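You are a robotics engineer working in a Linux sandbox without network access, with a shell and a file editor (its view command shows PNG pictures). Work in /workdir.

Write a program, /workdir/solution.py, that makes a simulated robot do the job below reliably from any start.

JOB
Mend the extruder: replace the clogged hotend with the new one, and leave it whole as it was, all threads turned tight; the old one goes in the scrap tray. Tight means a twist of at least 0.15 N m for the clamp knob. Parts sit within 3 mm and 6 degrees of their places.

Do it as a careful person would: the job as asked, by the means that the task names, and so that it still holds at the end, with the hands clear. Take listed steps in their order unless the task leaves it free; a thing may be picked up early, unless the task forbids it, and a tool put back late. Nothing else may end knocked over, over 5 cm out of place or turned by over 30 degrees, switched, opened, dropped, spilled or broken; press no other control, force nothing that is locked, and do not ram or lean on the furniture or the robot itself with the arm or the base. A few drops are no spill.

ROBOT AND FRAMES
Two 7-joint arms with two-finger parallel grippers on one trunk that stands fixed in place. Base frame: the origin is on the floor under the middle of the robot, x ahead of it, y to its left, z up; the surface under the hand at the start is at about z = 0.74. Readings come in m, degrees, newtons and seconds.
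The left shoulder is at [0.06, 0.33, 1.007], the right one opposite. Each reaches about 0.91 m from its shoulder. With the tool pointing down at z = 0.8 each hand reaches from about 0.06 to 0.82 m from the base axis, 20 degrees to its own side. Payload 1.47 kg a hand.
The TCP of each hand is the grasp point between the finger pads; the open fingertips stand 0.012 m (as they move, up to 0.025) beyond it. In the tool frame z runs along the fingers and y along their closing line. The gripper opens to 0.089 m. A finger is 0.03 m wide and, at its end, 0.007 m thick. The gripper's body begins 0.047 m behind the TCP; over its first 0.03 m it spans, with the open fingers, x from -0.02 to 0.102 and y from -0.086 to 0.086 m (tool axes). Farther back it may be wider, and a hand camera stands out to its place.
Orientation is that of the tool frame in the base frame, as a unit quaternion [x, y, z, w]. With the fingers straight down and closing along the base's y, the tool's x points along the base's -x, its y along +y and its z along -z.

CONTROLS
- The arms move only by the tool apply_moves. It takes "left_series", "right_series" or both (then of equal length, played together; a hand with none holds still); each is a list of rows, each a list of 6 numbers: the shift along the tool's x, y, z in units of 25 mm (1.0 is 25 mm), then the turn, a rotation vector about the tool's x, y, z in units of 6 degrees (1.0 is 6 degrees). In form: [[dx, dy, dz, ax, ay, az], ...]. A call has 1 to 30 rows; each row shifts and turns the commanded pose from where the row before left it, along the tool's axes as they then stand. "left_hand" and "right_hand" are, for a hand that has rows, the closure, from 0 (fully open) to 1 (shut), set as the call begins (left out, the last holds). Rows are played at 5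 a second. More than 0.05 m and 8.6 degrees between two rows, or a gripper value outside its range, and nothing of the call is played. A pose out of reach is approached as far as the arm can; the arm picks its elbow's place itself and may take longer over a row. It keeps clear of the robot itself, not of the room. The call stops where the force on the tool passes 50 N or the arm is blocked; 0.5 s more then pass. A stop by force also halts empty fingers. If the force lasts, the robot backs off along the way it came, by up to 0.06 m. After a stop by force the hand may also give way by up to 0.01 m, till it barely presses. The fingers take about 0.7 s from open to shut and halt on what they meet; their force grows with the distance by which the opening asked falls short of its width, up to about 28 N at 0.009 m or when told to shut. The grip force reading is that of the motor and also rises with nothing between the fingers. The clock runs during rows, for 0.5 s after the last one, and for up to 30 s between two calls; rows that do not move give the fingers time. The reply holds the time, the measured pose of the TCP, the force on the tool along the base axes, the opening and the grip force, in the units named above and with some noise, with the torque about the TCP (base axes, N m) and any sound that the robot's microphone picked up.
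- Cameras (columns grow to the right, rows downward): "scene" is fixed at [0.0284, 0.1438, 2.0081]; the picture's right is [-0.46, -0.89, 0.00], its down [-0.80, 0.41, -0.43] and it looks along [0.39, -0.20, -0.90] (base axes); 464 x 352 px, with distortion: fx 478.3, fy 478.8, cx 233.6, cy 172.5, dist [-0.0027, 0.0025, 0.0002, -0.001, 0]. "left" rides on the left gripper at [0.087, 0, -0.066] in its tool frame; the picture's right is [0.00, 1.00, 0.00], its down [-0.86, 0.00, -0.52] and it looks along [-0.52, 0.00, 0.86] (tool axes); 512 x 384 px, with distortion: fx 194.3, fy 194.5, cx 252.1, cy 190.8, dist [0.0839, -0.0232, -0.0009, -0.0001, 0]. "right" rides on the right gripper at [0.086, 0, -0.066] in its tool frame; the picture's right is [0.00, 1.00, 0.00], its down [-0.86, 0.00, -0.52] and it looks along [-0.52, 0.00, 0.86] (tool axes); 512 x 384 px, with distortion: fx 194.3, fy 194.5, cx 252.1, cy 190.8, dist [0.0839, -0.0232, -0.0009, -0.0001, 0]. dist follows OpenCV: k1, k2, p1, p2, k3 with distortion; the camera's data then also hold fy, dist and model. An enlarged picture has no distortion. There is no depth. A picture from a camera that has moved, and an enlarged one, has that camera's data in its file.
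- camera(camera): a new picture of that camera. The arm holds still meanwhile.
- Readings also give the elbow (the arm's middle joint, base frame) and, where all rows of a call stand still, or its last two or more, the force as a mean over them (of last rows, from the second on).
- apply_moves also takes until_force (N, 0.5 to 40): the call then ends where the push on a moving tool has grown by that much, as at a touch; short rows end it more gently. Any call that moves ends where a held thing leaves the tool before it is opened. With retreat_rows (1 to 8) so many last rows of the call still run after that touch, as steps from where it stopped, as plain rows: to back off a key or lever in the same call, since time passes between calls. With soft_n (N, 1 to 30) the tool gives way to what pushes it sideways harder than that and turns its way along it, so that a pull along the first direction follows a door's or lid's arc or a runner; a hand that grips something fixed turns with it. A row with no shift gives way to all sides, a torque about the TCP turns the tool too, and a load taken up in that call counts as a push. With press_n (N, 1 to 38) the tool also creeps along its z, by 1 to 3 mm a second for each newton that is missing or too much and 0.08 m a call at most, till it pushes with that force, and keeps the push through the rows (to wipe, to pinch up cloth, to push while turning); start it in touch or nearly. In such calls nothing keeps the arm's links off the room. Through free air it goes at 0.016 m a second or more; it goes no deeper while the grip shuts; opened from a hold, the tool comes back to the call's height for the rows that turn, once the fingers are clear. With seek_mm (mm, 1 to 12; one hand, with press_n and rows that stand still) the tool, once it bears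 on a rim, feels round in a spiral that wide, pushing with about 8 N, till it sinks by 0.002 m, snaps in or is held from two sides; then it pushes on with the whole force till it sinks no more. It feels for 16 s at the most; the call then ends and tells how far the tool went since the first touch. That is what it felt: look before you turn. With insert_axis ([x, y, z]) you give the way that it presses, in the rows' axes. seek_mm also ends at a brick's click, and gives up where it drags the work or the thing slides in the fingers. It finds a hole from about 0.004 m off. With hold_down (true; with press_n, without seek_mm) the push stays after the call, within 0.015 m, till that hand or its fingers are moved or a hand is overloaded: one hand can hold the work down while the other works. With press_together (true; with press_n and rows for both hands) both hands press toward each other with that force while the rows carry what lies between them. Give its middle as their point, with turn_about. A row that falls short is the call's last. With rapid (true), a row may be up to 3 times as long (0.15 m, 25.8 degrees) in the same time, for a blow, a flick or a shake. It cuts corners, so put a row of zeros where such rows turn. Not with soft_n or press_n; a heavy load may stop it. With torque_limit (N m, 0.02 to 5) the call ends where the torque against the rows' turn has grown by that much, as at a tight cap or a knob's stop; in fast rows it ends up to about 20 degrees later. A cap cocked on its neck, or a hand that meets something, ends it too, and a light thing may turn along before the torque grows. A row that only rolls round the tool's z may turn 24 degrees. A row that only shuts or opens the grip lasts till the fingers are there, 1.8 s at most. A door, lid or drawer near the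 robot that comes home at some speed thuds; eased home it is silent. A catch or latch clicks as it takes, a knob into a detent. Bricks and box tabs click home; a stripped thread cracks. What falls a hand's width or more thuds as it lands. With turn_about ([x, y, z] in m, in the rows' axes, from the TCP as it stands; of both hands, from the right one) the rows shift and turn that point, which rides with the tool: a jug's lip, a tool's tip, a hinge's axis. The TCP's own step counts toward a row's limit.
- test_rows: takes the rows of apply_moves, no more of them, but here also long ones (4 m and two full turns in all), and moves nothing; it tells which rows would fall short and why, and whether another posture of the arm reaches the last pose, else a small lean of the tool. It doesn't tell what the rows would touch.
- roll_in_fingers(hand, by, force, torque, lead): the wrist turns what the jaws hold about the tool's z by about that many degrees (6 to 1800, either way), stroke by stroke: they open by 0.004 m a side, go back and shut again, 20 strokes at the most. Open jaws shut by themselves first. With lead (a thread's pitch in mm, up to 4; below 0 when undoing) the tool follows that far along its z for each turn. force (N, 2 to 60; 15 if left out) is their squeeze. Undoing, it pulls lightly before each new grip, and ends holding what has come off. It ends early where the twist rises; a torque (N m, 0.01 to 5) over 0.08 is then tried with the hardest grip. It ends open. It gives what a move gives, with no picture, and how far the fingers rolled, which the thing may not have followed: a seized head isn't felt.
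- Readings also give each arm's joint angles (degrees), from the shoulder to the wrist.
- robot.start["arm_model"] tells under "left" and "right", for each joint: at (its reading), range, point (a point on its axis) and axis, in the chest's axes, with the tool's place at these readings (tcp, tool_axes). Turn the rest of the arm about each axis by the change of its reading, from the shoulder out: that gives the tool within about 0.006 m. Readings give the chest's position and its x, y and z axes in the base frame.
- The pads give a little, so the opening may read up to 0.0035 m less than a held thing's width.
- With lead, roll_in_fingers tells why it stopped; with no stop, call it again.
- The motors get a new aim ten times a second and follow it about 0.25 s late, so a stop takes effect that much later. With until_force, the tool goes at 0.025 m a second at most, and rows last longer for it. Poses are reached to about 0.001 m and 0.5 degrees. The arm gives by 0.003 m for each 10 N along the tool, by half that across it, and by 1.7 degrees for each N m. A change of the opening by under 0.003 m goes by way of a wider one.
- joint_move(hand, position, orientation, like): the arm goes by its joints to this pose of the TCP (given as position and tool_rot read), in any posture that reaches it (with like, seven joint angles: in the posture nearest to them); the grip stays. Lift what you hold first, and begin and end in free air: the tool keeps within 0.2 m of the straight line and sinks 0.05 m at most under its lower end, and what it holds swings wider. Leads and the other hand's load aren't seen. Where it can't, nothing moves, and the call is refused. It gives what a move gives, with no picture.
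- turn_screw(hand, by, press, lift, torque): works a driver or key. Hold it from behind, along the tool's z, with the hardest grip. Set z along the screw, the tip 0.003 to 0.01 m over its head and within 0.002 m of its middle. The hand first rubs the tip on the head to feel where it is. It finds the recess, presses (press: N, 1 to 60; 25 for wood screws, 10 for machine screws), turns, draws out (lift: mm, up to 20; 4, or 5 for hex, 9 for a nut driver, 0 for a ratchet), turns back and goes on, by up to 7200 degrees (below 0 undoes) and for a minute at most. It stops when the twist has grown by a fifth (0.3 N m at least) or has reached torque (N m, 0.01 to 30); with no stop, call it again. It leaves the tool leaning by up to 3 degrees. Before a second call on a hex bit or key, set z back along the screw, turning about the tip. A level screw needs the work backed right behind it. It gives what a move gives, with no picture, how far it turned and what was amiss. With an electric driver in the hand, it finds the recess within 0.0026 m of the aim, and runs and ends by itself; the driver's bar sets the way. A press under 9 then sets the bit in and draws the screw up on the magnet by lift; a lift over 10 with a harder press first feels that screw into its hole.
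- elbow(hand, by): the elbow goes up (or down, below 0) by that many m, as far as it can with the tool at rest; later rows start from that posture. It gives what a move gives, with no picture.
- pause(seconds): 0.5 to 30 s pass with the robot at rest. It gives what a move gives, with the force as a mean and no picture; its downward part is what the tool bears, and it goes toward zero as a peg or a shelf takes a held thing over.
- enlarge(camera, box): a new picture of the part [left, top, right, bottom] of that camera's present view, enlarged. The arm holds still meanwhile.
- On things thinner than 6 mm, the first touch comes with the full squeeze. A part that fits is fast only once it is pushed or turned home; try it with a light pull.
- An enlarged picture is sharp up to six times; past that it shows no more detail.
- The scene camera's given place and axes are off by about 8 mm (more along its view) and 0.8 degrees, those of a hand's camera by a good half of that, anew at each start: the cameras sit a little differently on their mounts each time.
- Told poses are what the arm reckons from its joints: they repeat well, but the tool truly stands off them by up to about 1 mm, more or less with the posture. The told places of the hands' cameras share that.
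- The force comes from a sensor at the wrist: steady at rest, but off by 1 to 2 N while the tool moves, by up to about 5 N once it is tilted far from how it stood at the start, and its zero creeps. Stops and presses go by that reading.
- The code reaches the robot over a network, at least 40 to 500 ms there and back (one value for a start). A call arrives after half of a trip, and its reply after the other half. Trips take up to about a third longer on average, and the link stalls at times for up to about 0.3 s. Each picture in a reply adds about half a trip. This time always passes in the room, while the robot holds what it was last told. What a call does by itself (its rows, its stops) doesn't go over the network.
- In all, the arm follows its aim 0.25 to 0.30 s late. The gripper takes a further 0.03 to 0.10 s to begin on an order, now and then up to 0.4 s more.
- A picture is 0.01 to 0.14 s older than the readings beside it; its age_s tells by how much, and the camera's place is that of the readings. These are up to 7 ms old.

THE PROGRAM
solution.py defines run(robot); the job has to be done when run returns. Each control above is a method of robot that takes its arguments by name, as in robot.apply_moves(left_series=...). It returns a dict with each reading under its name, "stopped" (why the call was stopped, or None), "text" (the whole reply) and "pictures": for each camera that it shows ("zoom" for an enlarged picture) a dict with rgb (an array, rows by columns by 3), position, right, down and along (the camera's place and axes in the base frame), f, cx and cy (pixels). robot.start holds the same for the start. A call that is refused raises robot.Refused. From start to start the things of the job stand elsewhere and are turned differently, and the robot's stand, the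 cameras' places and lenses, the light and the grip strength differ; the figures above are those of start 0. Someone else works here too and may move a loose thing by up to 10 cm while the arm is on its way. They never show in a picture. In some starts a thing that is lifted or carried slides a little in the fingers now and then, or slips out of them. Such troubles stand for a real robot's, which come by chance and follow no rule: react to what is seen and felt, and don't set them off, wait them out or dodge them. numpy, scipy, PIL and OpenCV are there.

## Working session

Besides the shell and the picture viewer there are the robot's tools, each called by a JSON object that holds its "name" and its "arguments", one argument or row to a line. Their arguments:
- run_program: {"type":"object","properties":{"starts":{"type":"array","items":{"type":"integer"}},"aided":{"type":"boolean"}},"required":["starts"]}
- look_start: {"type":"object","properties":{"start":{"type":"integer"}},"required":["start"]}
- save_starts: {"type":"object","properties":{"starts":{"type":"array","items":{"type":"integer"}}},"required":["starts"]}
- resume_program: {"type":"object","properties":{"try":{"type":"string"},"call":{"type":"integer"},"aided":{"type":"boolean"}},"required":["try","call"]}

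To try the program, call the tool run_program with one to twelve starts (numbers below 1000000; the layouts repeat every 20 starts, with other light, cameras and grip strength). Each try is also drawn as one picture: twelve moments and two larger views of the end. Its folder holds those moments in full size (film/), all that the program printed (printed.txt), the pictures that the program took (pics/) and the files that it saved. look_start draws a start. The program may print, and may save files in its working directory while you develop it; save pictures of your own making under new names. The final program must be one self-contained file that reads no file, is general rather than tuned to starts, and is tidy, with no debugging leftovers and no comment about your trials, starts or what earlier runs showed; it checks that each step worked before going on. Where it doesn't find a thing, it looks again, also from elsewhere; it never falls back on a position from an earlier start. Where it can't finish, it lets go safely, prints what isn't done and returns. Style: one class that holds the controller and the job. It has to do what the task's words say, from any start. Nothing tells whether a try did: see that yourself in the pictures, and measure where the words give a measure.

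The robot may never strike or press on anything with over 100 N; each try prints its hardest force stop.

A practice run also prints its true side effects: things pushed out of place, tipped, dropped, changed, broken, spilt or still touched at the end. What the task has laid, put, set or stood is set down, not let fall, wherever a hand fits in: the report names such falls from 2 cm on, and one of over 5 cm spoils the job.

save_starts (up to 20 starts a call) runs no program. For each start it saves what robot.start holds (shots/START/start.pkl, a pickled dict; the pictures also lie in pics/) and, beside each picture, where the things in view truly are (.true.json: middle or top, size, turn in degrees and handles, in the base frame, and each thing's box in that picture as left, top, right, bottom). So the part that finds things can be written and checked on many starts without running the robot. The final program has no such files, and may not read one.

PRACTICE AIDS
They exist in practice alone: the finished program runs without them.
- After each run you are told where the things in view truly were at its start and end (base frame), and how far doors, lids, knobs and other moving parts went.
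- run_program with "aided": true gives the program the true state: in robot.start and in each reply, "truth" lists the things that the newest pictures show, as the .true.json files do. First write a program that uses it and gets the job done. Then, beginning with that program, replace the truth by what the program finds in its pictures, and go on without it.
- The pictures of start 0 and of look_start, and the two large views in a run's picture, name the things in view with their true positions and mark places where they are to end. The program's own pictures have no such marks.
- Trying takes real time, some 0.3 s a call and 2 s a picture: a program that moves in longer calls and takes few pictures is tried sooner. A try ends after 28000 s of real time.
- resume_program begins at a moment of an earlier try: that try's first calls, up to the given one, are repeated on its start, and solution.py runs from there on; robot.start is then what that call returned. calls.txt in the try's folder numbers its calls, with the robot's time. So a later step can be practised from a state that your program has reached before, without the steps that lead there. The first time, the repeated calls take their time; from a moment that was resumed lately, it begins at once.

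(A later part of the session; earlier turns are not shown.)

{"name": "run_program", "arguments": {
  "starts": [75,76,77,78,79,80,81,82,83,84,85,86]
}}

```text
start 75: the program ran to its end; ended at 660 s after 267 calls; force stops 0; side effects: none; picture: runs/029_start75/film.png
truly, at the start (base frame, m): extruder body middle [0.622, -0.13, 0.761], turned -60.0 degrees; new hotend middle [0.481, -0.121, 0.751], turned -175.0 degrees; hotend clamp middle [0.612, -0.136, 0.765], turned -60.0 degrees; fan shroud middle [0.593, -0.147, 0.766], turned -60.0 degrees; clamp knob middle [0.597, -0.111, 0.787], turned -60.0 degrees; clamp knob middle [0.626, -0.161, 0.787], turned -60.0 degrees; clogged hotend middle [0.588, -0.15, 0.759], turned -60.0 degrees; scrap top [0.511, 0.08, 0.744], turned -158.0 degrees; scrap tray middle [0.511, 0.08, 0.754], turned -158.0 degrees; plug-in relay middle [0.516, 0.275, 0.764], turned -90.0 degrees; terminal plug middle [0.564, 0.294, 0.759], turned -90.0 degrees; blade fuse middle [0.516, 0.32, 0.759], turned -90.0 degrees; parts stand middle [0.54, 0.32, 0.748], turned -90.0 degrees; blade fuse middle [0.516, 0.365, 0.759], turned -90.0 degrees; terminal plug middle [0.564, 0.346, 0.759], turned -90.0 degrees; thumb nut middle [0.661, 0.29, 0.751], turned 90.0 degrees
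truly, at the end (base frame, m): extruder body middle [0.622, -0.13, 0.761], turned -60.0 degrees; new hotend middle [0.588, -0.15, 0.759], turned -59.0 degrees; hotend clamp middle [0.612, -0.136, 0.765], turned -59.0 degrees; fan shroud middle [0.593, -0.147, 0.766], turned -59.0 degrees; clamp knob middle [0.597, -0.111, 0.787], turned 136.0 degrees; clamp knob middle [0.626, -0.161, 0.787], turned -120.0 degrees; clogged hotend middle [0.512, 0.079, 0.755], turned -23.0 degrees; scrap top [0.511, 0.08, 0.744], turned -158.0 degrees; leaflet middle [0.831, -0.142, 0.873], turned -81.0 degrees; scrap tray middle [0.511, 0.08, 0.754], turned -158.0 degrees; blade fuse middle [0.516, 0.365, 0.759], turned -90.0 degrees; blade fuse middle [0.516, 0.32, 0.759], turned -90.0 degrees; plug-in relay middle [0.516, 0.275, 0.764], turned -90.0 degrees; terminal plug middle [0.564, 0.346, 0.759], turned -90.0 degrees; parts stand middle [0.54, 0.32, 0.748], turned -90.0 degrees; terminal plug middle [0.564, 0.294, 0.759], turned -90.0 degrees
The left knob bears a twist of 0.20 N m.
The right knob is not where it was expected.
The right knob bears a twist of 0.21 N m.
The extruder is mended, and the old hotend lies in the scrap tray.

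start 76: the program ran to its end; ended at 633 s after 272 calls; force stops 0; side effects: none; picture: runs/029_start76/film.png
truly, at the start (base frame, m): extruder body middle [0.547, -0.111, 0.761], turned -126.0 degrees; new hotend middle [0.644, 0.045, 0.751], turned 68.0 degrees; hotend clamp middle [0.537, -0.104, 0.765], turned -126.0 degrees; fan shroud middle [0.52, -0.092, 0.766], turned -126.0 degrees; clamp knob middle [0.554, -0.081, 0.787], turned -126.0 degrees; clamp knob middle [0.52, -0.128, 0.787], turned -126.0 degrees; clogged hotend middle [0.515, -0.088, 0.759], turned -126.0 degrees; scrap top [0.519, 0.15, 0.744], turned 171.0 degrees; scrap tray middle [0.519, 0.15, 0.754], turned 171.0 degrees; plug-in relay middle [0.566, 0.325, 0.764], turned -90.0 degrees; blade fuse middle [0.566, 0.37, 0.759], turned -90.0 degrees; terminal plug middle [0.614, 0.344, 0.759], turned -90.0 degrees; parts stand middle [0.59, 0.37, 0.748], turned -90.0 degrees; blade fuse middle [0.566, 0.415, 0.759], turned -90.0 degrees; terminal plug middle [0.614, 0.396, 0.759], turned -90.0 degrees; thumb nut middle [0.711, 0.34, 0.751], turned 90.0 degrees
truly, at the end (base frame, m): extruder body middle [0.546, -0.11, 0.761], turned -125.0 degrees; new hotend middle [0.514, -0.087, 0.759], turned -125.0 degrees; hotend clamp middle [0.536, -0.103, 0.765], turned -124.0 degrees; fan shroud middle [0.519, -0.091, 0.766], turned -125.0 degrees; clamp knob middle [0.553, -0.079, 0.787], turned 143.0 degrees; clamp knob middle [0.519, -0.127, 0.787], turned -180.0 degrees; clogged hotend middle [0.516, 0.15, 0.755], turned -104.0 degrees; scrap top [0.519, 0.15, 0.744], turned 171.0 degrees; scrap tray middle [0.519, 0.15, 0.754], turned 171.0 degrees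; blade fuse middle [0.566, 0.415, 0.759], turned -90.0 degrees; blade fuse middle [0.566, 0.37, 0.759], turned -90.0 degrees; plug-in relay middle [0.566, 0.325, 0.764], turned -90.0 degrees; terminal plug middle [0.614, 0.396, 0.759], turned -90.0 degrees; parts stand middle [0.59, 0.37, 0.748], turned -90.0 degrees; terminal plug middle [0.614, 0.344, 0.759], turned -90.0 degrees; leaflet middle [0.913, -0.022, 0.873], turned -90.0 degrees
The left knob bears a twist of 0.21 N m.
The right knob bears a twist of 0.20 N m.
The extruder is mended, and the old hotend lies in the scrap tray.

start 77: the program ran to its end; ended at 586 s after 257 calls; force stops 0; side effects: none; picture: runs/029_start77/film.png
truly, at the start (base frame, m): extruder body middle [0.52, -0.202, 0.761], turned -75.0 degrees; new hotend middle [0.617, -0.081, 0.751], turned 89.0 degrees; hotend clamp middle [0.508, -0.205, 0.765], turned -75.0 degrees; fan shroud middle [0.487, -0.211, 0.766], turned -75.0 degrees; clamp knob middle [0.5, -0.177, 0.787], turned -75.0 degrees; clamp knob middle [0.515, -0.233, 0.787], turned -75.0 degrees; clogged hotend middle [0.481, -0.212, 0.759], turned -75.0 degrees; scrap top [0.563, 0.03, 0.744], turned 152.0 degrees; scrap tray middle [0.563, 0.03, 0.754], turned 152.0 degrees; leaflet middle [0.774, -0.119, 0.873], turned -93.0 degrees; plug-in relay middle [0.516, 0.325, 0.764], turned -90.0 degrees
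truly, at the end (base frame, m): extruder body middle [0.52, -0.201, 0.761], turned -76.0 degrees; new hotend middle [0.481, -0.211, 0.759], turned -77.0 degrees; hotend clamp middle [0.508, -0.204, 0.765], turned -76.0 degrees; fan shroud middle [0.487, -0.211, 0.766], turned -76.0 degrees; clamp knob middle [0.5, -0.176, 0.787], turned 133.0 degrees; clamp knob middle [0.514, -0.233, 0.787], turned -80.0 degrees; clogged hotend middle [0.565, 0.028, 0.755], turned -54.0 degrees; scrap top [0.563, 0.03, 0.744], turned 151.0 degrees; scrap tray middle [0.563, 0.03, 0.754], turned 151.0 degrees; leaflet middle [0.774, -0.119, 0.873], turned -93.0 degrees; blade fuse middle [0.516, 0.415, 0.759], turned -90.0 degrees; blade fuse middle [0.516, 0.37, 0.759], turned -90.0 degrees; plug-in relay middle [0.516, 0.325, 0.764], turned -90.0 degrees; terminal plug middle [0.564, 0.396, 0.759], turned -90.0 degrees; parts stand middle [0.54, 0.37, 0.748], turned -90.0 degrees; terminal plug middle [0.564, 0.344, 0.759], turned -90.0 degrees
The left knob bears a twist of 0.20 N m.
The right knob bears a twist of 0.20 N m.
The extruder is mended, and the old hotend lies in the scrap tray.

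start 78: the program ran to its end; ended at 695 s after 309 calls; force stops 0; side effects: none; picture: runs/029_start78/film.png
truly, at the start (base frame, m): extruder body middle [0.693, -0.18, 0.761], turned -49.0 degrees; new hotend middle [0.709, -0.044, 0.751], turned 3.0 degrees; hotend clamp middle [0.683, -0.188, 0.765], turned -49.0 degrees; fan shroud middle [0.667, -0.203, 0.766], turned -49.0 degrees; clamp knob middle [0.664, -0.167, 0.787], turned -49.0 degrees; clamp knob middle [0.702, -0.21, 0.787], turned -49.0 degrees; clogged hotend middle [0.663, -0.206, 0.759], turned -49.0 degrees; scrap top [0.515, -0.19, 0.744], turned -19.0 degrees; plug-in relay middle [0.566, 0.175, 0.764], turned -90.0 degrees; blade fuse middle [0.566, 0.22, 0.759], turned -90.0 degrees; terminal plug middle [0.614, 0.194, 0.759], turned -90.0 degrees; blade fuse middle [0.566, 0.265, 0.759], turned -90.0 degrees; parts stand middle [0.59, 0.22, 0.748], turned -90.0 degrees; terminal plug middle [0.614, 0.246, 0.759], turned -90.0 degrees; scrap tray middle [0.515, -0.19, 0.754], turned -19.0 degrees; thumb nut middle [0.711, 0.19, 0.751], turned 90.0 degrees
truly, at the end (base frame, m): extruder body middle [0.692, -0.18, 0.761], turned -49.0 degrees; new hotend middle [0.662, -0.206, 0.759], turned -49.0 degrees; hotend clamp middle [0.682, -0.187, 0.765], turned -49.0 degrees; fan shroud middle [0.667, -0.202, 0.766], turned -48.0 degrees; clamp knob middle [0.664, -0.166, 0.787], turned 130.0 degrees; clamp knob middle [0.702, -0.21, 0.787], turned -100.0 degrees; clogged hotend middle [0.513, -0.192, 0.755], turned -41.0 degrees; scrap top [0.515, -0.19, 0.744], turned -19.0 degrees; scrap tray middle [0.515, -0.19, 0.754], turned -19.0 degrees;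 leaflet middle [0.898, -0.265, 0.873], turned -84.0 degrees; blade fuse middle [0.566, 0.265, 0.759], turned -90.0 degrees; blade fuse middle [0.566, 0.22, 0.759], turned -90.0 degrees; plug-in relay middle [0.566, 0.175, 0.764], turned -90.0 degrees; terminal plug middle [0.614, 0.246, 0.759], turned -90.0 degrees; thumb nut middle [0.711, 0.19, 0.751], turned 90.0 degrees; terminal plug middle [0.614, 0.194, 0.759], turned -90.0 degrees
The new hotend is not where it was expected.
The new hotend has slid in the fingers.
The shroud has slid in the fingers.
The shroud has slid in the fingers.
The left knob bears a twist of 0.22 N m.
The right knob bears a twist of 0.21 N m.
The extruder is mended, and the old hotend lies in the scrap tray.

start 79: the program ran to its end; ended at 621 s after 253 calls; force stops 0; side effects: none; picture: runs/029_start79/film.png
truly, at the start (base frame, m): extruder body middle [0.603, -0.282, 0.761], turned -114.0 degrees; new hotend middle [0.522, -0.145, 0.751], turned -143.0 degrees; hotend clamp middle [0.592, -0.277, 0.765], turned -114.0 degrees; fan shroud middle [0.572, -0.268, 0.766], turned -114.0 degrees; clamp knob middle [0.603, -0.25, 0.787], turned -114.0 degrees; clamp knob middle [0.58, -0.303, 0.787], turned -114.0 degrees; clogged hotend middle [0.567, -0.266, 0.759], turned -114.0 degrees; scrap top [0.524, 0.014, 0.744], turned 97.0 degrees; scrap tray middle [0.524, 0.014, 0.754], turned 97.0 degrees; plug-in relay middle [0.516, 0.175, 0.764], turned -90.0 degrees; terminal plug middle [0.564, 0.194, 0.759], turned -90.0 degrees; blade fuse middle [0.516, 0.22, 0.759], turned -90.0 degrees; parts stand middle [0.54, 0.22, 0.748], turned -90.0 degrees; terminal plug middle [0.564, 0.246, 0.759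], turned -90.0 degrees; blade fuse middle [0.516, 0.265, 0.759], turned -90.0 degrees; thumb nut middle [0.661, 0.19, 0.751], turned 90.0 degrees
truly, at the end (base frame, m): extruder body middle [0.604, -0.281, 0.761], turned -115.0 degrees; new hotend middle [0.568, -0.264, 0.759], turned -115.0 degrees; hotend clamp middle [0.593, -0.277, 0.765], turned -114.0 degrees; fan shroud middle [0.573, -0.268, 0.766], turned -114.0 degrees; clamp knob middle [0.604, -0.249, 0.787], turned 134.0 degrees; clamp knob middle [0.58, -0.302, 0.787], turned 168.0 degrees; clogged hotend middle [0.527, 0.013, 0.755], turned -78.0 degrees; scrap top [0.524, 0.014, 0.744], turned 97.0 degrees; leaflet middle [0.803, -0.175, 0.873], turned -93.0 degrees; scrap tray middle [0.524, 0.014, 0.754], turned 97.0 degrees; blade fuse middle [0.516, 0.265, 0.759], turned -90.0 degrees; blade fuse middle [0.516, 0.22, 0.759], turned -90.0 degrees; terminal plug middle [0.564, 0.246, 0.759], turned -90.0 degrees; plug-in relay middle [0.516, 0.175, 0.764], turned -90.0 degrees; parts stand middle [0.54, 0.22, 0.748], turned -90.0 degrees; terminal plug middle [0.564, 0.194, 0.759], turned -90.0 degrees
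The left knob bears a twist of 0.21 N m.
The right knob bears a twist of 0.23 N m.
The extruder is mended, and the old hotend lies in the scrap tray.

start 80: the program ran to its end; ended at 634 s after 272 calls; force stops 0; side effects: none; picture: runs/029_start80/film.png
truly, at the start (base frame, m): extruder body middle [0.459, -0.135, 0.761], turned -122.0 degrees; new hotend middle [0.489, -0.011, 0.751], turned 155.0 degrees; hotend clamp middle [0.448, -0.129, 0.765], turned -122.0 degrees; fan shroud middle [0.43, -0.117, 0.766], turned -122.0 degrees; clamp knob middle [0.463, -0.104, 0.787], turned -122.0 degrees; clamp knob middle [0.433, -0.153, 0.787], turned -122.0 degrees; clogged hotend middle [0.425, -0.114, 0.759], turned -122.0 degrees; scrap top [0.525, 0.13, 0.744], turned -90.0 degrees; scrap tray middle [0.525, 0.13, 0.754], turned -90.0 degrees; plug-in relay middle [0.516, 0.275, 0.764], turned -90.0 degrees; terminal plug middle [0.564, 0.294, 0.759], turned -90.0 degrees; blade fuse middle [0.516, 0.32, 0.759], turned -90.0 degrees; parts stand middle [0.54, 0.32, 0.748], turned -90.0 degrees; blade fuse middle [0.516, 0.365, 0.759], turned -90.0 degrees; terminal plug middle [0.564, 0.346, 0.759], turned -90.0 degrees; thumb nut middle [0.661, 0.29, 0.751], turned 90.0 degrees
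truly, at the end (base frame, m): extruder body middle [0.459, -0.135, 0.761], turned -122.0 degrees; new hotend middle [0.426, -0.115, 0.759], turned -122.0 degrees; hotend clamp middle [0.449, -0.13, 0.765], turned -122.0 degrees; fan shroud middle [0.431, -0.118, 0.766], turned -122.0 degrees; clamp knob middle [0.464, -0.104, 0.787], turned 147.0 degrees; clamp knob middle [0.433, -0.153, 0.787], turned 165.0 degrees; clogged hotend middle [0.52, 0.133, 0.755], turned -158.0 degrees; scrap top [0.525, 0.13, 0.744], turned -90.0 degrees; scrap tray middle [0.525, 0.13, 0.754], turned -90.0 degrees; blade fuse middle [0.516, 0.365, 0.759], turned -90.0 degrees; blade fuse middle [0.516, 0.32, 0.759], turned -90.0 degrees; plug-in relay middle [0.516, 0.275, 0.764], turned -90.0 degrees; terminal plug middle [0.564, 0.346, 0.759], turned -90.0 degrees; parts stand middle [0.54, 0.32, 0.748], turned -90.0 degrees; leaflet middle [0.78, -0.218, 0.873], turned -87.0 degrees; terminal plug middle [0.564, 0.294, 0.759], turned -90.0 degrees
The left knob bears a twist of 0.20 N m.
The right knob bears a twist of 0.20 N m.
The extruder is mended, and the old hotend lies in the scrap tray.

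start 81: the program ran to its end; ended at 629 s after 253 calls; force stops 0; side effects: none; picture: runs/029_start81/film.png
truly, at the start (base frame, m): extruder body middle [0.633, -0.284, 0.761], turned -160.0 degrees; new hotend middle [0.562, -0.152, 0.751], turned -151.0 degrees; hotend clamp middle [0.629, -0.272, 0.765], turned -160.0 degrees; fan shroud middle [0.622, -0.252, 0.766], turned -160.0 degrees; clamp knob middle [0.656, -0.262, 0.787], turned -160.0 degrees; clamp knob middle [0.602, -0.282, 0.787], turned -160.0 degrees; clogged hotend middle [0.62, -0.246, 0.759], turned -160.0 degrees; scrap top [0.575, 0.03, 0.744], turned -90.0 degrees; scrap tray middle [0.575, 0.03, 0.754], turned -90.0 degrees; plug-in relay middle [0.566, 0.175, 0.764], turned -90.0 degrees; terminal plug middle [0.614, 0.194, 0.759], turned -90.0 degrees; blade fuse middle [0.566, 0.22, 0.759], turned -90.0 degrees; parts stand middle [0.59, 0.22, 0.748], turned -90.0 degrees; terminal plug middle [0.614, 0.246, 0.759], turned -90.0 degrees; blade fuse middle [0.566, 0.265, 0.759], turned -90.0 degrees; thumb nut middle [0.711, 0.19, 0.751], turned 90.0 degrees
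truly, at the end (base frame, m): extruder body middle [0.635, -0.284, 0.761], turned -161.0 degrees; new hotend middle [0.623, -0.246, 0.759], turned -161.0 degrees; hotend clamp middle [0.63, -0.272, 0.765], turned -160.0 degrees; fan shroud middle [0.623, -0.252, 0.766], turned -160.0 degrees; clamp knob middle [0.659, -0.263, 0.787], turned 112.0 degrees; clamp knob middle [0.604, -0.281, 0.787], turned 175.0 degrees; clogged hotend middle [0.581, 0.031, 0.755], turned -139.0 degrees; scrap top [0.575, 0.03, 0.744], turned -90.0 degrees; leaflet middle [0.887, -0.151, 0.873], turned -84.0 degrees; scrap tray middle [0.575, 0.03, 0.754], turned -90.0 degrees; blade fuse middle [0.566, 0.265, 0.759], turned -90.0 degrees; blade fuse middle [0.566, 0.22, 0.759], turned -90.0 degrees; terminal plug middle [0.614, 0.246, 0.759], turned -90.0 degrees; plug-in relay middle [0.566, 0.175, 0.764], turned -90.0 degrees; parts stand middle [0.59, 0.22, 0.748], turned -90.0 degrees
The left knob bears a twist of 0.20 N m.
The right knob bears a twist of 0.22 N m.
The extruder is mended, and the old hotend lies in the scrap tray.

start 82: the program ran to its end; ended at 600 s after 274 calls; force stops 0; side effects: none; picture: runs/029_start82/film.png
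truly, at the start (base frame, m): extruder body middle [0.657, -0.17, 0.761], turned -97.0 degrees; new hotend middle [0.633, -0.023, 0.751], turned 54.0 degrees; hotend clamp middle [0.644, -0.169, 0.765], turned -97.0 degrees; fan shroud middle [0.623, -0.166, 0.766], turned -97.0 degrees; clamp knob middle [0.648, -0.14, 0.787], turned -97.0 degrees; clamp knob middle [0.641, -0.197, 0.787], turned -97.0 degrees; clogged hotend middle [0.617, -0.165, 0.759], turned -97.0 degrees; scrap top [0.575, 0.13, 0.744], turned -90.0 degrees; scrap tray middle [0.575, 0.13, 0.754], turned -90.0 degrees; plug-in relay middle [0.566, 0.275, 0.764], turned -90.0 degrees; blade fuse middle [0.566, 0.32, 0.759], turned -90.0 degrees; terminal plug middle [0.614, 0.294, 0.759], turned -90.0 degrees; parts stand middle [0.59, 0.32, 0.748], turned -90.0 degrees; blade fuse middle [0.566, 0.365, 0.759], turned -90.0 degrees; terminal plug middle [0.614, 0.346, 0.759], turned -90.0 degrees; thumb nut middle [0.711, 0.29, 0.751], turned 90.0 degrees
truly, at the end (base frame, m): extruder body middle [0.656, -0.172, 0.761], turned -97.0 degrees; new hotend middle [0.616, -0.168, 0.759], turned -96.0 degrees; hotend clamp middle [0.644, -0.171, 0.765], turned -97.0 degrees; fan shroud middle [0.623, -0.169, 0.766], turned -97.0 degrees; clamp knob middle [0.647, -0.142, 0.787], turned 135.0 degrees; clamp knob middle [0.641, -0.199, 0.787], turned -159.0 degrees; clogged hotend middle [0.574, 0.135, 0.755], turned -152.0 degrees; scrap top [0.575, 0.13, 0.744], turned -90.0 degrees; leaflet middle [0.877, -0.053, 0.873], turned -77.0 degrees; scrap tray middle [0.575, 0.13, 0.754], turned -90.0 degrees; blade fuse middle [0.566, 0.365, 0.759], turned -90.0 degrees; blade fuse middle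 [0.566, 0.32, 0.759], turned -90.0 degrees; plug-in relay middle [0.566, 0.275, 0.764], turned -90.0 degrees; terminal plug middle [0.614, 0.346, 0.759], turned -90.0 degrees; parts stand middle [0.59, 0.32, 0.748], turned -90.0 degrees; terminal plug middle [0.614, 0.294, 0.759], turned -90.0 degrees
The new hotend has slid in the fingers.
The left knob bears a twist of 0.22 N m.
The right knob bears a twist of 0.21 N m.
The extruder is mended, and the old hotend lies in the scrap tray.

start 83: the program ran to its end; ended at 611 s after 264 calls; force stops 0; side effects: none; picture: runs/029_start83/film.png
truly, at the start (base frame, m): extruder body middle [0.559, -0.193, 0.761], turned -153.0 degrees; new hotend middle [0.467, -0.035, 0.751], turned -97.0 degrees; hotend clamp middle [0.553, -0.182, 0.765], turned -153.0 degrees; fan shroud middle [0.544, -0.163, 0.766], turned -153.0 degrees; clamp knob middle [0.579, -0.168, 0.787], turned -153.0 degrees; clamp knob middle [0.528, -0.195, 0.787], turned -153.0 degrees; clogged hotend middle [0.541, -0.157, 0.759], turned -153.0 degrees; scrap top [0.44, 0.083, 0.744], turned -57.0 degrees; scrap tray middle [0.44, 0.083, 0.754], turned -57.0 degrees; plug-in relay middle [0.516, 0.325, 0.764], turned -90.0 degrees; blade fuse middle [0.516, 0.37, 0.759], turned -90.0 degrees; terminal plug middle [0.564, 0.344, 0.759], turned -90.0 degrees
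truly, at the end (base frame, m): extruder body middle [0.559, -0.192, 0.761], turned -153.0 degrees; new hotend middle [0.541, -0.157, 0.759], turned -153.0 degrees; hotend clamp middle [0.553, -0.182, 0.765], turned -153.0 degrees; fan shroud middle [0.543, -0.162, 0.766], turned -153.0 degrees; clamp knob middle [0.579, -0.168, 0.787], turned 140.0 degrees; clamp knob middle [0.528, -0.194, 0.787], turned 159.0 degrees; clogged hotend middle [0.437, 0.087, 0.755], turned -116.0 degrees; scrap top [0.44, 0.083, 0.744], turned -57.0 degrees; leaflet middle [0.82, -0.098, 0.873], turned -97.0 degrees; scrap tray middle [0.44, 0.083, 0.754], turned -57.0 degrees; blade fuse middle [0.516, 0.415, 0.759], turned -90.0 degrees; blade fuse middle [0.516, 0.37, 0.759], turned -90.0 degrees; plug-in relay middle [0.516, 0.325, 0.764], turned -90.0 degrees; terminal plug middle [0.564, 0.396, 0.759], turned -90.0 degrees; parts stand middle [0.54, 0.37, 0.748], turned -90.0 degrees; terminal plug middle [0.564, 0.344, 0.759], turned -90.0 degrees
The left knob bears a twist of 0.21 N m.
The right knob bears a twist of 0.21 N m.
The extruder is mended, and the old hotend lies in the scrap tray.

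start 84: the program ran to its end; ended at 610 s after 264 calls; force stops 0; side effects: none; picture: runs/029_start84/film.png
truly, at the start (base frame, m): extruder body middle [0.628, -0.088, 0.761], turned -19.0 degrees; new hotend middle [0.415, -0.01, 0.751], turned 65.0 degrees; hotend clamp middle [0.624, -0.1, 0.765], turned -19.0 degrees; fan shroud middle [0.617, -0.12, 0.766], turned -19.0 degrees; clamp knob middle [0.596, -0.09, 0.787], turned -19.0 degrees; clamp knob middle [0.651, -0.109, 0.787], turned -19.0 degrees; clogged hotend middle [0.615, -0.125, 0.759], turned -19.0 degrees; scrap top [0.525, 0.18, 0.744], turned -90.0 degrees; scrap tray middle [0.525, 0.18, 0.754], turned -90.0 degrees; plug-in relay middle [0.516, 0.325, 0.764], turned -90.0 degrees; blade fuse middle [0.516, 0.37, 0.759], turned -90.0 degrees; terminal plug middle [0.564, 0.344, 0.759], turned -90.0 degrees; parts stand middle [0.54, 0.37, 0.748], turned -90.0 degrees
truly, at the end (base frame, m): extruder body middle [0.627, -0.088, 0.761], turned -20.0 degrees; new hotend middle [0.614, -0.126, 0.759], turned -19.0 degrees; hotend clamp middle [0.623, -0.1, 0.765], turned -19.0 degrees; fan shroud middle [0.617, -0.12, 0.766], turned -20.0 degrees; clamp knob middle [0.596, -0.09, 0.787], turned 125.0 degrees; clamp knob middle [0.651, -0.11, 0.787], turned -47.0 degrees; clogged hotend middle [0.524, 0.184, 0.755], turned -147.0 degrees; scrap top [0.525, 0.18, 0.744], turned -90.0 degrees; leaflet middle [0.861, -0.064, 0.873], turned -90.0 degrees; blade fuse middle [0.516, 0.415, 0.759], turned -90.0 degrees; blade fuse middle [0.516, 0.37, 0.759], turned -90.0 degrees; plug-in relay middle [0.516, 0.325, 0.764], turned -90.0 degrees; scrap tray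 middle [0.525, 0.18, 0.754], turned -90.0 degrees; terminal plug middle [0.564, 0.396, 0.759], turned -90.0 degrees; parts stand middle [0.54, 0.37, 0.748], turned -90.0 degrees; terminal plug middle [0.564, 0.344, 0.759], turned -90.0 degrees
The left knob bears a twist of 0.20 N m.
The right knob bears a twist of 0.20 N m.
The extruder is mended, and the old hotend lies in the scrap tray.

start 85: the program ran to its end; ended at 604 s after 264 calls; force stops 0; side effects: none; picture: runs/029_start85/film.png
truly, at the start (base frame, m): extruder body middle [0.531, -0.161, 0.761], turned -127.0 degrees; new hotend middle [0.576, 0.057, 0.751], turned -29.0 degrees; hotend clamp middle [0.522, -0.154, 0.765], turned -127.0 degrees; fan shroud middle [0.504, -0.141, 0.766], turned -127.0 degrees; clamp knob middle [0.539, -0.131, 0.787], turned -127.0 degrees; clamp knob middle [0.504, -0.177, 0.787], turned -127.0 degrees; clogged hotend middle [0.5, -0.137, 0.759], turned -127.0 degrees; scrap top [0.525, 0.18, 0.744], turned -90.0 degrees; scrap tray middle [0.525, 0.18, 0.754], turned -90.0 degrees; plug-in relay middle [0.516, 0.325, 0.764], turned -90.0 degrees; blade fuse middle [0.516, 0.37, 0.759], turned -90.0 degrees; terminal plug middle [0.564, 0.344, 0.759], turned -90.0 degrees
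truly, at the end (base frame, m): extruder body middle [0.531, -0.162, 0.761], turned -127.0 degrees; new hotend middle [0.5, -0.139, 0.759], turned -127.0 degrees; hotend clamp middle [0.521, -0.155, 0.765], turned -126.0 degrees; fan shroud middle [0.505, -0.141, 0.766], turned -128.0 degrees; clamp knob middle [0.539, -0.131, 0.787], turned 141.0 degrees; clamp knob middle [0.504, -0.178, 0.787], turned 147.0 degrees; clogged hotend middle [0.524, 0.179, 0.755], turned -153.0 degrees; scrap top [0.525, 0.18, 0.744], turned -90.0 degrees; leaflet middle [0.821, -0.119, 0.873], turned -103.0 degrees; blade fuse middle [0.516, 0.415, 0.759], turned -90.0 degrees; blade fuse middle [0.516, 0.37, 0.759], turned -90.0 degrees; plug-in relay middle [0.516, 0.325, 0.764], turned -90.0 degrees; scrap tray middle [0.525, 0.18, 0.754], turned -90.0 degrees; terminal plug middle [0.564, 0.396, 0.759], turned -90.0 degrees; parts stand middle [0.54, 0.37, 0.748], turned -90.0 degrees; terminal plug middle [0.564, 0.344, 0.759], turned -90.0 degrees
The left knob bears a twist of 0.22 N m.
The right knob bears a twist of 0.21 N m.
The extruder is mended, and the old hotend lies in the scrap tray.

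start 86: the program ran to its end; ended at 629 s after 276 calls; force stops 0; side effects: none; picture: runs/029_start86/film.png
truly, at the start (base frame, m): extruder body middle [0.469, -0.126, 0.761], turned -93.0 degrees; new hotend middle [0.48, 0.109, 0.751], turned 91.0 degrees; hotend clamp middle [0.457, -0.125, 0.765], turned -93.0 degrees; fan shroud middle [0.435, -0.124, 0.766], turned -93.0 degrees; clamp knob middle [0.458, -0.096, 0.787], turned -93.0 degrees; clamp knob middle [0.456, -0.154, 0.787], turned -93.0 degrees; clogged hotend middle [0.43, -0.124, 0.759], turned -93.0 degrees; scrap top [0.607, 0.03, 0.744], turned 91.0 degrees; scrap tray middle [0.607, 0.03, 0.754], turned 91.0 degrees; plug-in relay middle [0.516, 0.325, 0.764], turned -90.0 degrees
truly, at the end (base frame, m): extruder body middle [0.469, -0.126, 0.761], turned -93.0 degrees; new hotend middle [0.429, -0.123, 0.759], turned -93.0 degrees; hotend clamp middle [0.456, -0.125, 0.765], turned -92.0 degrees; fan shroud middle [0.435, -0.125, 0.766], turned -93.0 degrees; clamp knob middle [0.457, -0.096, 0.787], turned 157.0 degrees; clamp knob middle [0.455, -0.154, 0.787], turned -87.0 degrees; clogged hotend middle [0.606, 0.026, 0.755], turned -89.0 degrees; scrap top [0.607, 0.03, 0.744], turned 91.0 degrees; scrap tray middle [0.607, 0.03, 0.754], turned 91.0 degrees; blade fuse middle [0.516, 0.415, 0.759], turned -90.0 degrees; blade fuse middle [0.516, 0.37, 0.759], turned -90.0 degrees; plug-in relay middle [0.516, 0.325, 0.764], turned -90.0 degrees; terminal plug middle [0.564, 0.396, 0.759], turned -90.0 degrees; parts stand middle [0.54, 0.37, 0.748], turned -90.0 degrees; terminal plug middle [0.564, 0.344, 0.759], turned -90.0 degrees; leaflet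 middle [0.812, -0.075, 0.873], turned -94.0 degrees
The left knob bears a twist of 0.21 N m.
The body is not where it was expected.
The right knob bears a twist of 0.20 N m.
The extruder is mended, and the old hotend lies in the scrap tray.
```

View /workdir/runs/029_start86/film.png

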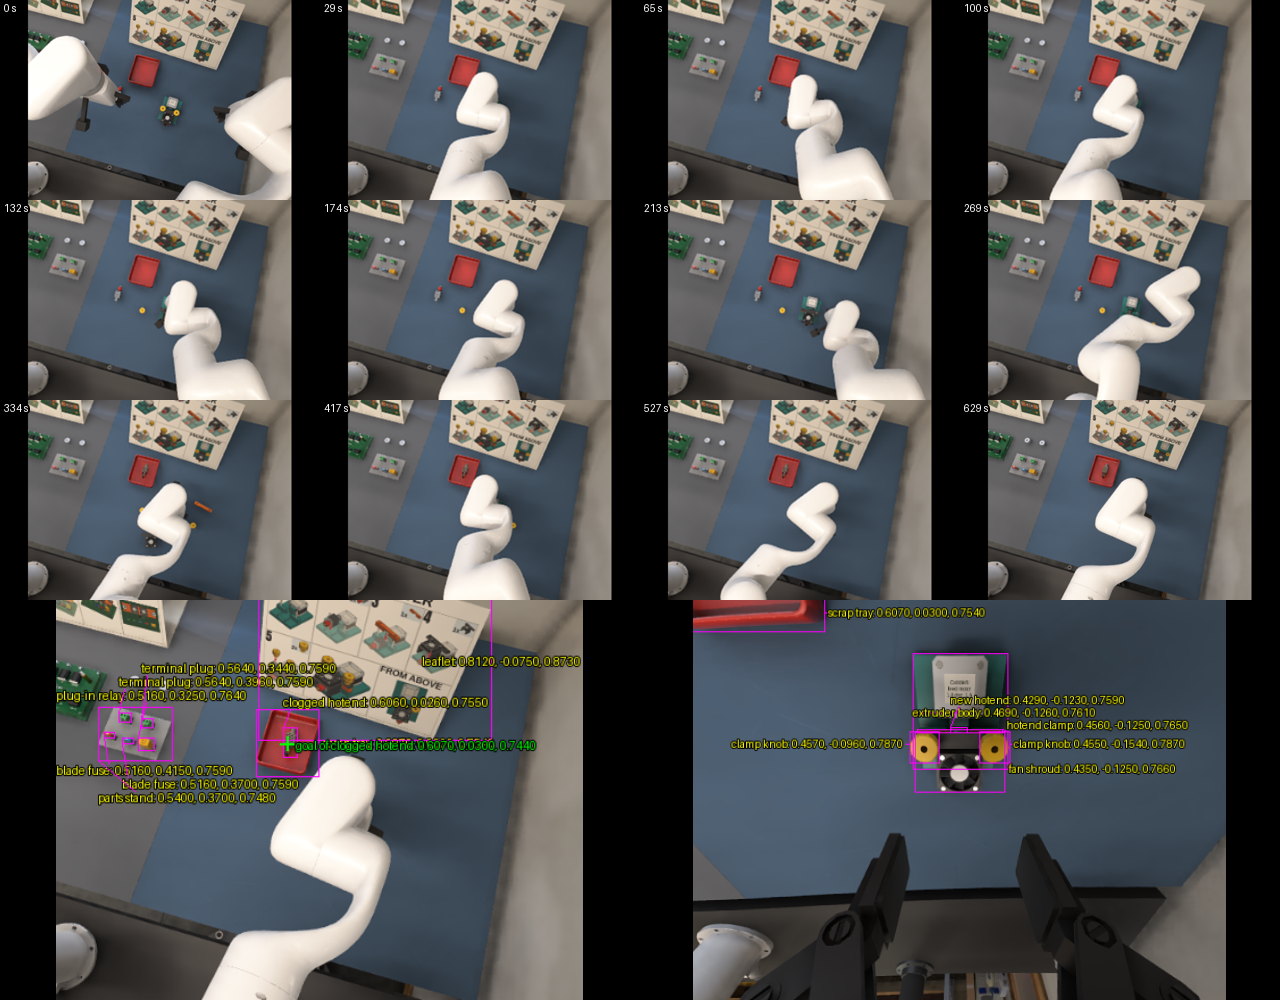

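View /workdir/runs/029_start78/film.png

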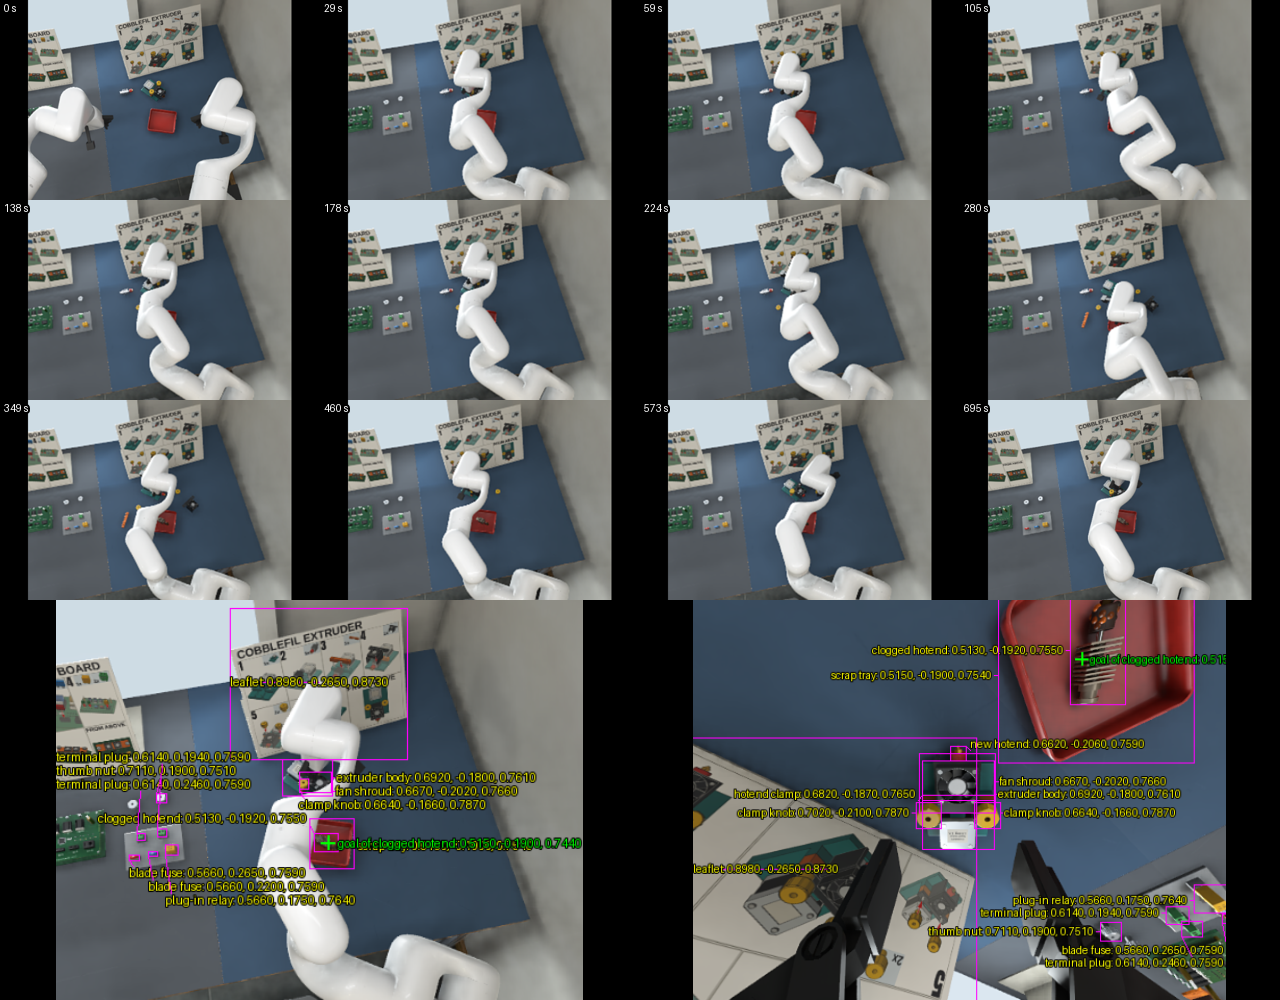

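```bash
cd /workdir && ls runs/029_start86 && cat runs/029_start86/printed.txt && sed -n 195,276p runs/029_start86/calls.txt | cut -c1-160
```

```text
calls.txt
film
film.png
pics
printed.txt
solution.py
The left knob bears a twist of 0.21 N m.
The body is not where it was expected.
The right knob bears a twist of 0.20 N m.
The extruder is mended, and the old hotend lies in the scrap tray.
195 474.3 s apply_moves
196 476.7 s apply_moves
197 477.6 s apply_moves
198 478.5 s apply_moves
199 479.4 s apply_moves
200 480.3 s apply_moves
201 481.2 s apply_moves
202 482.1 s apply_moves
203 483.0 s apply_moves
204 484.0 s apply_moves
205 484.9 s apply_moves
206 485.8 s apply_moves
207 486.7 s apply_moves
208 487.7 s apply_moves
209 488.6 s apply_moves
210 489.5 s apply_moves
211 490.5 s apply_moves
212 491.4 s apply_moves
213 492.4 s apply_moves
214 493.3 s apply_moves
215 494.4 s apply_moves
216 496.1 s apply_moves
217 496.3 s enlarge
218 497.9 s camera
219 498.3 s enlarge
220 501.4 s apply_moves
221 501.6 s camera
222 502.0 s enlarge
223 504.7 s apply_moves
224 504.9 s enlarge
225 507.1 s apply_moves
226 507.3 s enlarge
227 510.8 s apply_moves
228 511.9 s apply_moves
229 513.8 s apply_moves
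230 518.6 s apply_moves
231 518.8 s enlarge
232 520.6 s apply_moves
233 520.7 s enlarge
234 522.8 s apply_moves
235 527.3 s apply_moves
236 531.4 s apply_moves
237 536.3 s apply_moves
238 540.2 s apply_moves
239 547.0 s apply_moves
240 551.7 s apply_moves
241 556.8 s apply_moves
242 560.9 s apply_moves
243 567.0 s apply_moves
244 571.7 s apply_moves
245 576.0 s apply_moves
246 580.0 s apply_moves
247 588.9 s apply_moves
248 593.6 s apply_moves
249 597.3 s apply_moves
250 599.5 s apply_moves
251 600.5 s apply_moves
252 601.5 s apply_moves
253 602.4 s apply_moves
254 603.3 s apply_moves
255 604.2 s apply_moves
256 605.1 s apply_moves
257 606.0 s apply_moves
258 606.9 s apply_moves
259 607.8 s apply_moves
260 608.7 s apply_moves
261 609.6 s apply_moves
262 610.6 s apply_moves
263 611.5 s apply_moves
264 612.4 s apply_moves
265 613.5 s apply_moves
266 615.2 s apply_moves
267 615.4 s enlarge
268 618.4 s apply_moves
269 618.6 s enlarge
270 621.8 s apply_moves
271 623.1 s apply_moves
272 624.2 s apply_moves
273 625.3 s apply_moves
274 627.2 s apply_moves
275 627.4 s enlarge
276 629.1 s apply_moves
```

```bash
cd /workdir && ls runs/029_start86/pics | tail -40 | tr '\n' ' '; python3 - <<'E'
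import glob,os
from PIL import Image, ImageDraw
fs=sorted(glob.glob('/workdir/runs/029_start86/pics/*.png'))[-14:]
W=Image.new('RGB',(400*4,300*4))
for i,f in enumerate(fs):
    im=Image.open(f).convert('RGB').resize((400,300)); ImageDraw.Draw(im).text((4,4),os.path.basename(f),fill=(255,255,0))
    W.paste(im,(400*(i%4),300*(i//4)))
W.save('/workdir/dev/tmp.png')
E
```

```text
188_zoom.json 188_zoom.png 190_zoom.json 190_zoom.png 195_zoom.json 195_zoom.png 197_zoom.json 197_zoom.png 202_zoom.json 202_zoom.png 204_zoom.json 204_zoom.png 209_zoom.json 209_zoom.png 211_zoom.json 211_zoom.png 254_zoom.json 254_zoom.png 255_right.json 255_right.png 257_zoom.json 257_zoom.png 259_right.json 259_right.png 260_zoom.json 260_zoom.png 262_zoom.json 262_zoom.png 264_zoom.json 264_zoom.png 269_zoom.json 269_zoom.png 271_zoom.json 271_zoom.png 308_zoom.json 308_zoom.png 310_zoom.json 310_zoom.png 317_zoom.json 317_zoom.png 
```

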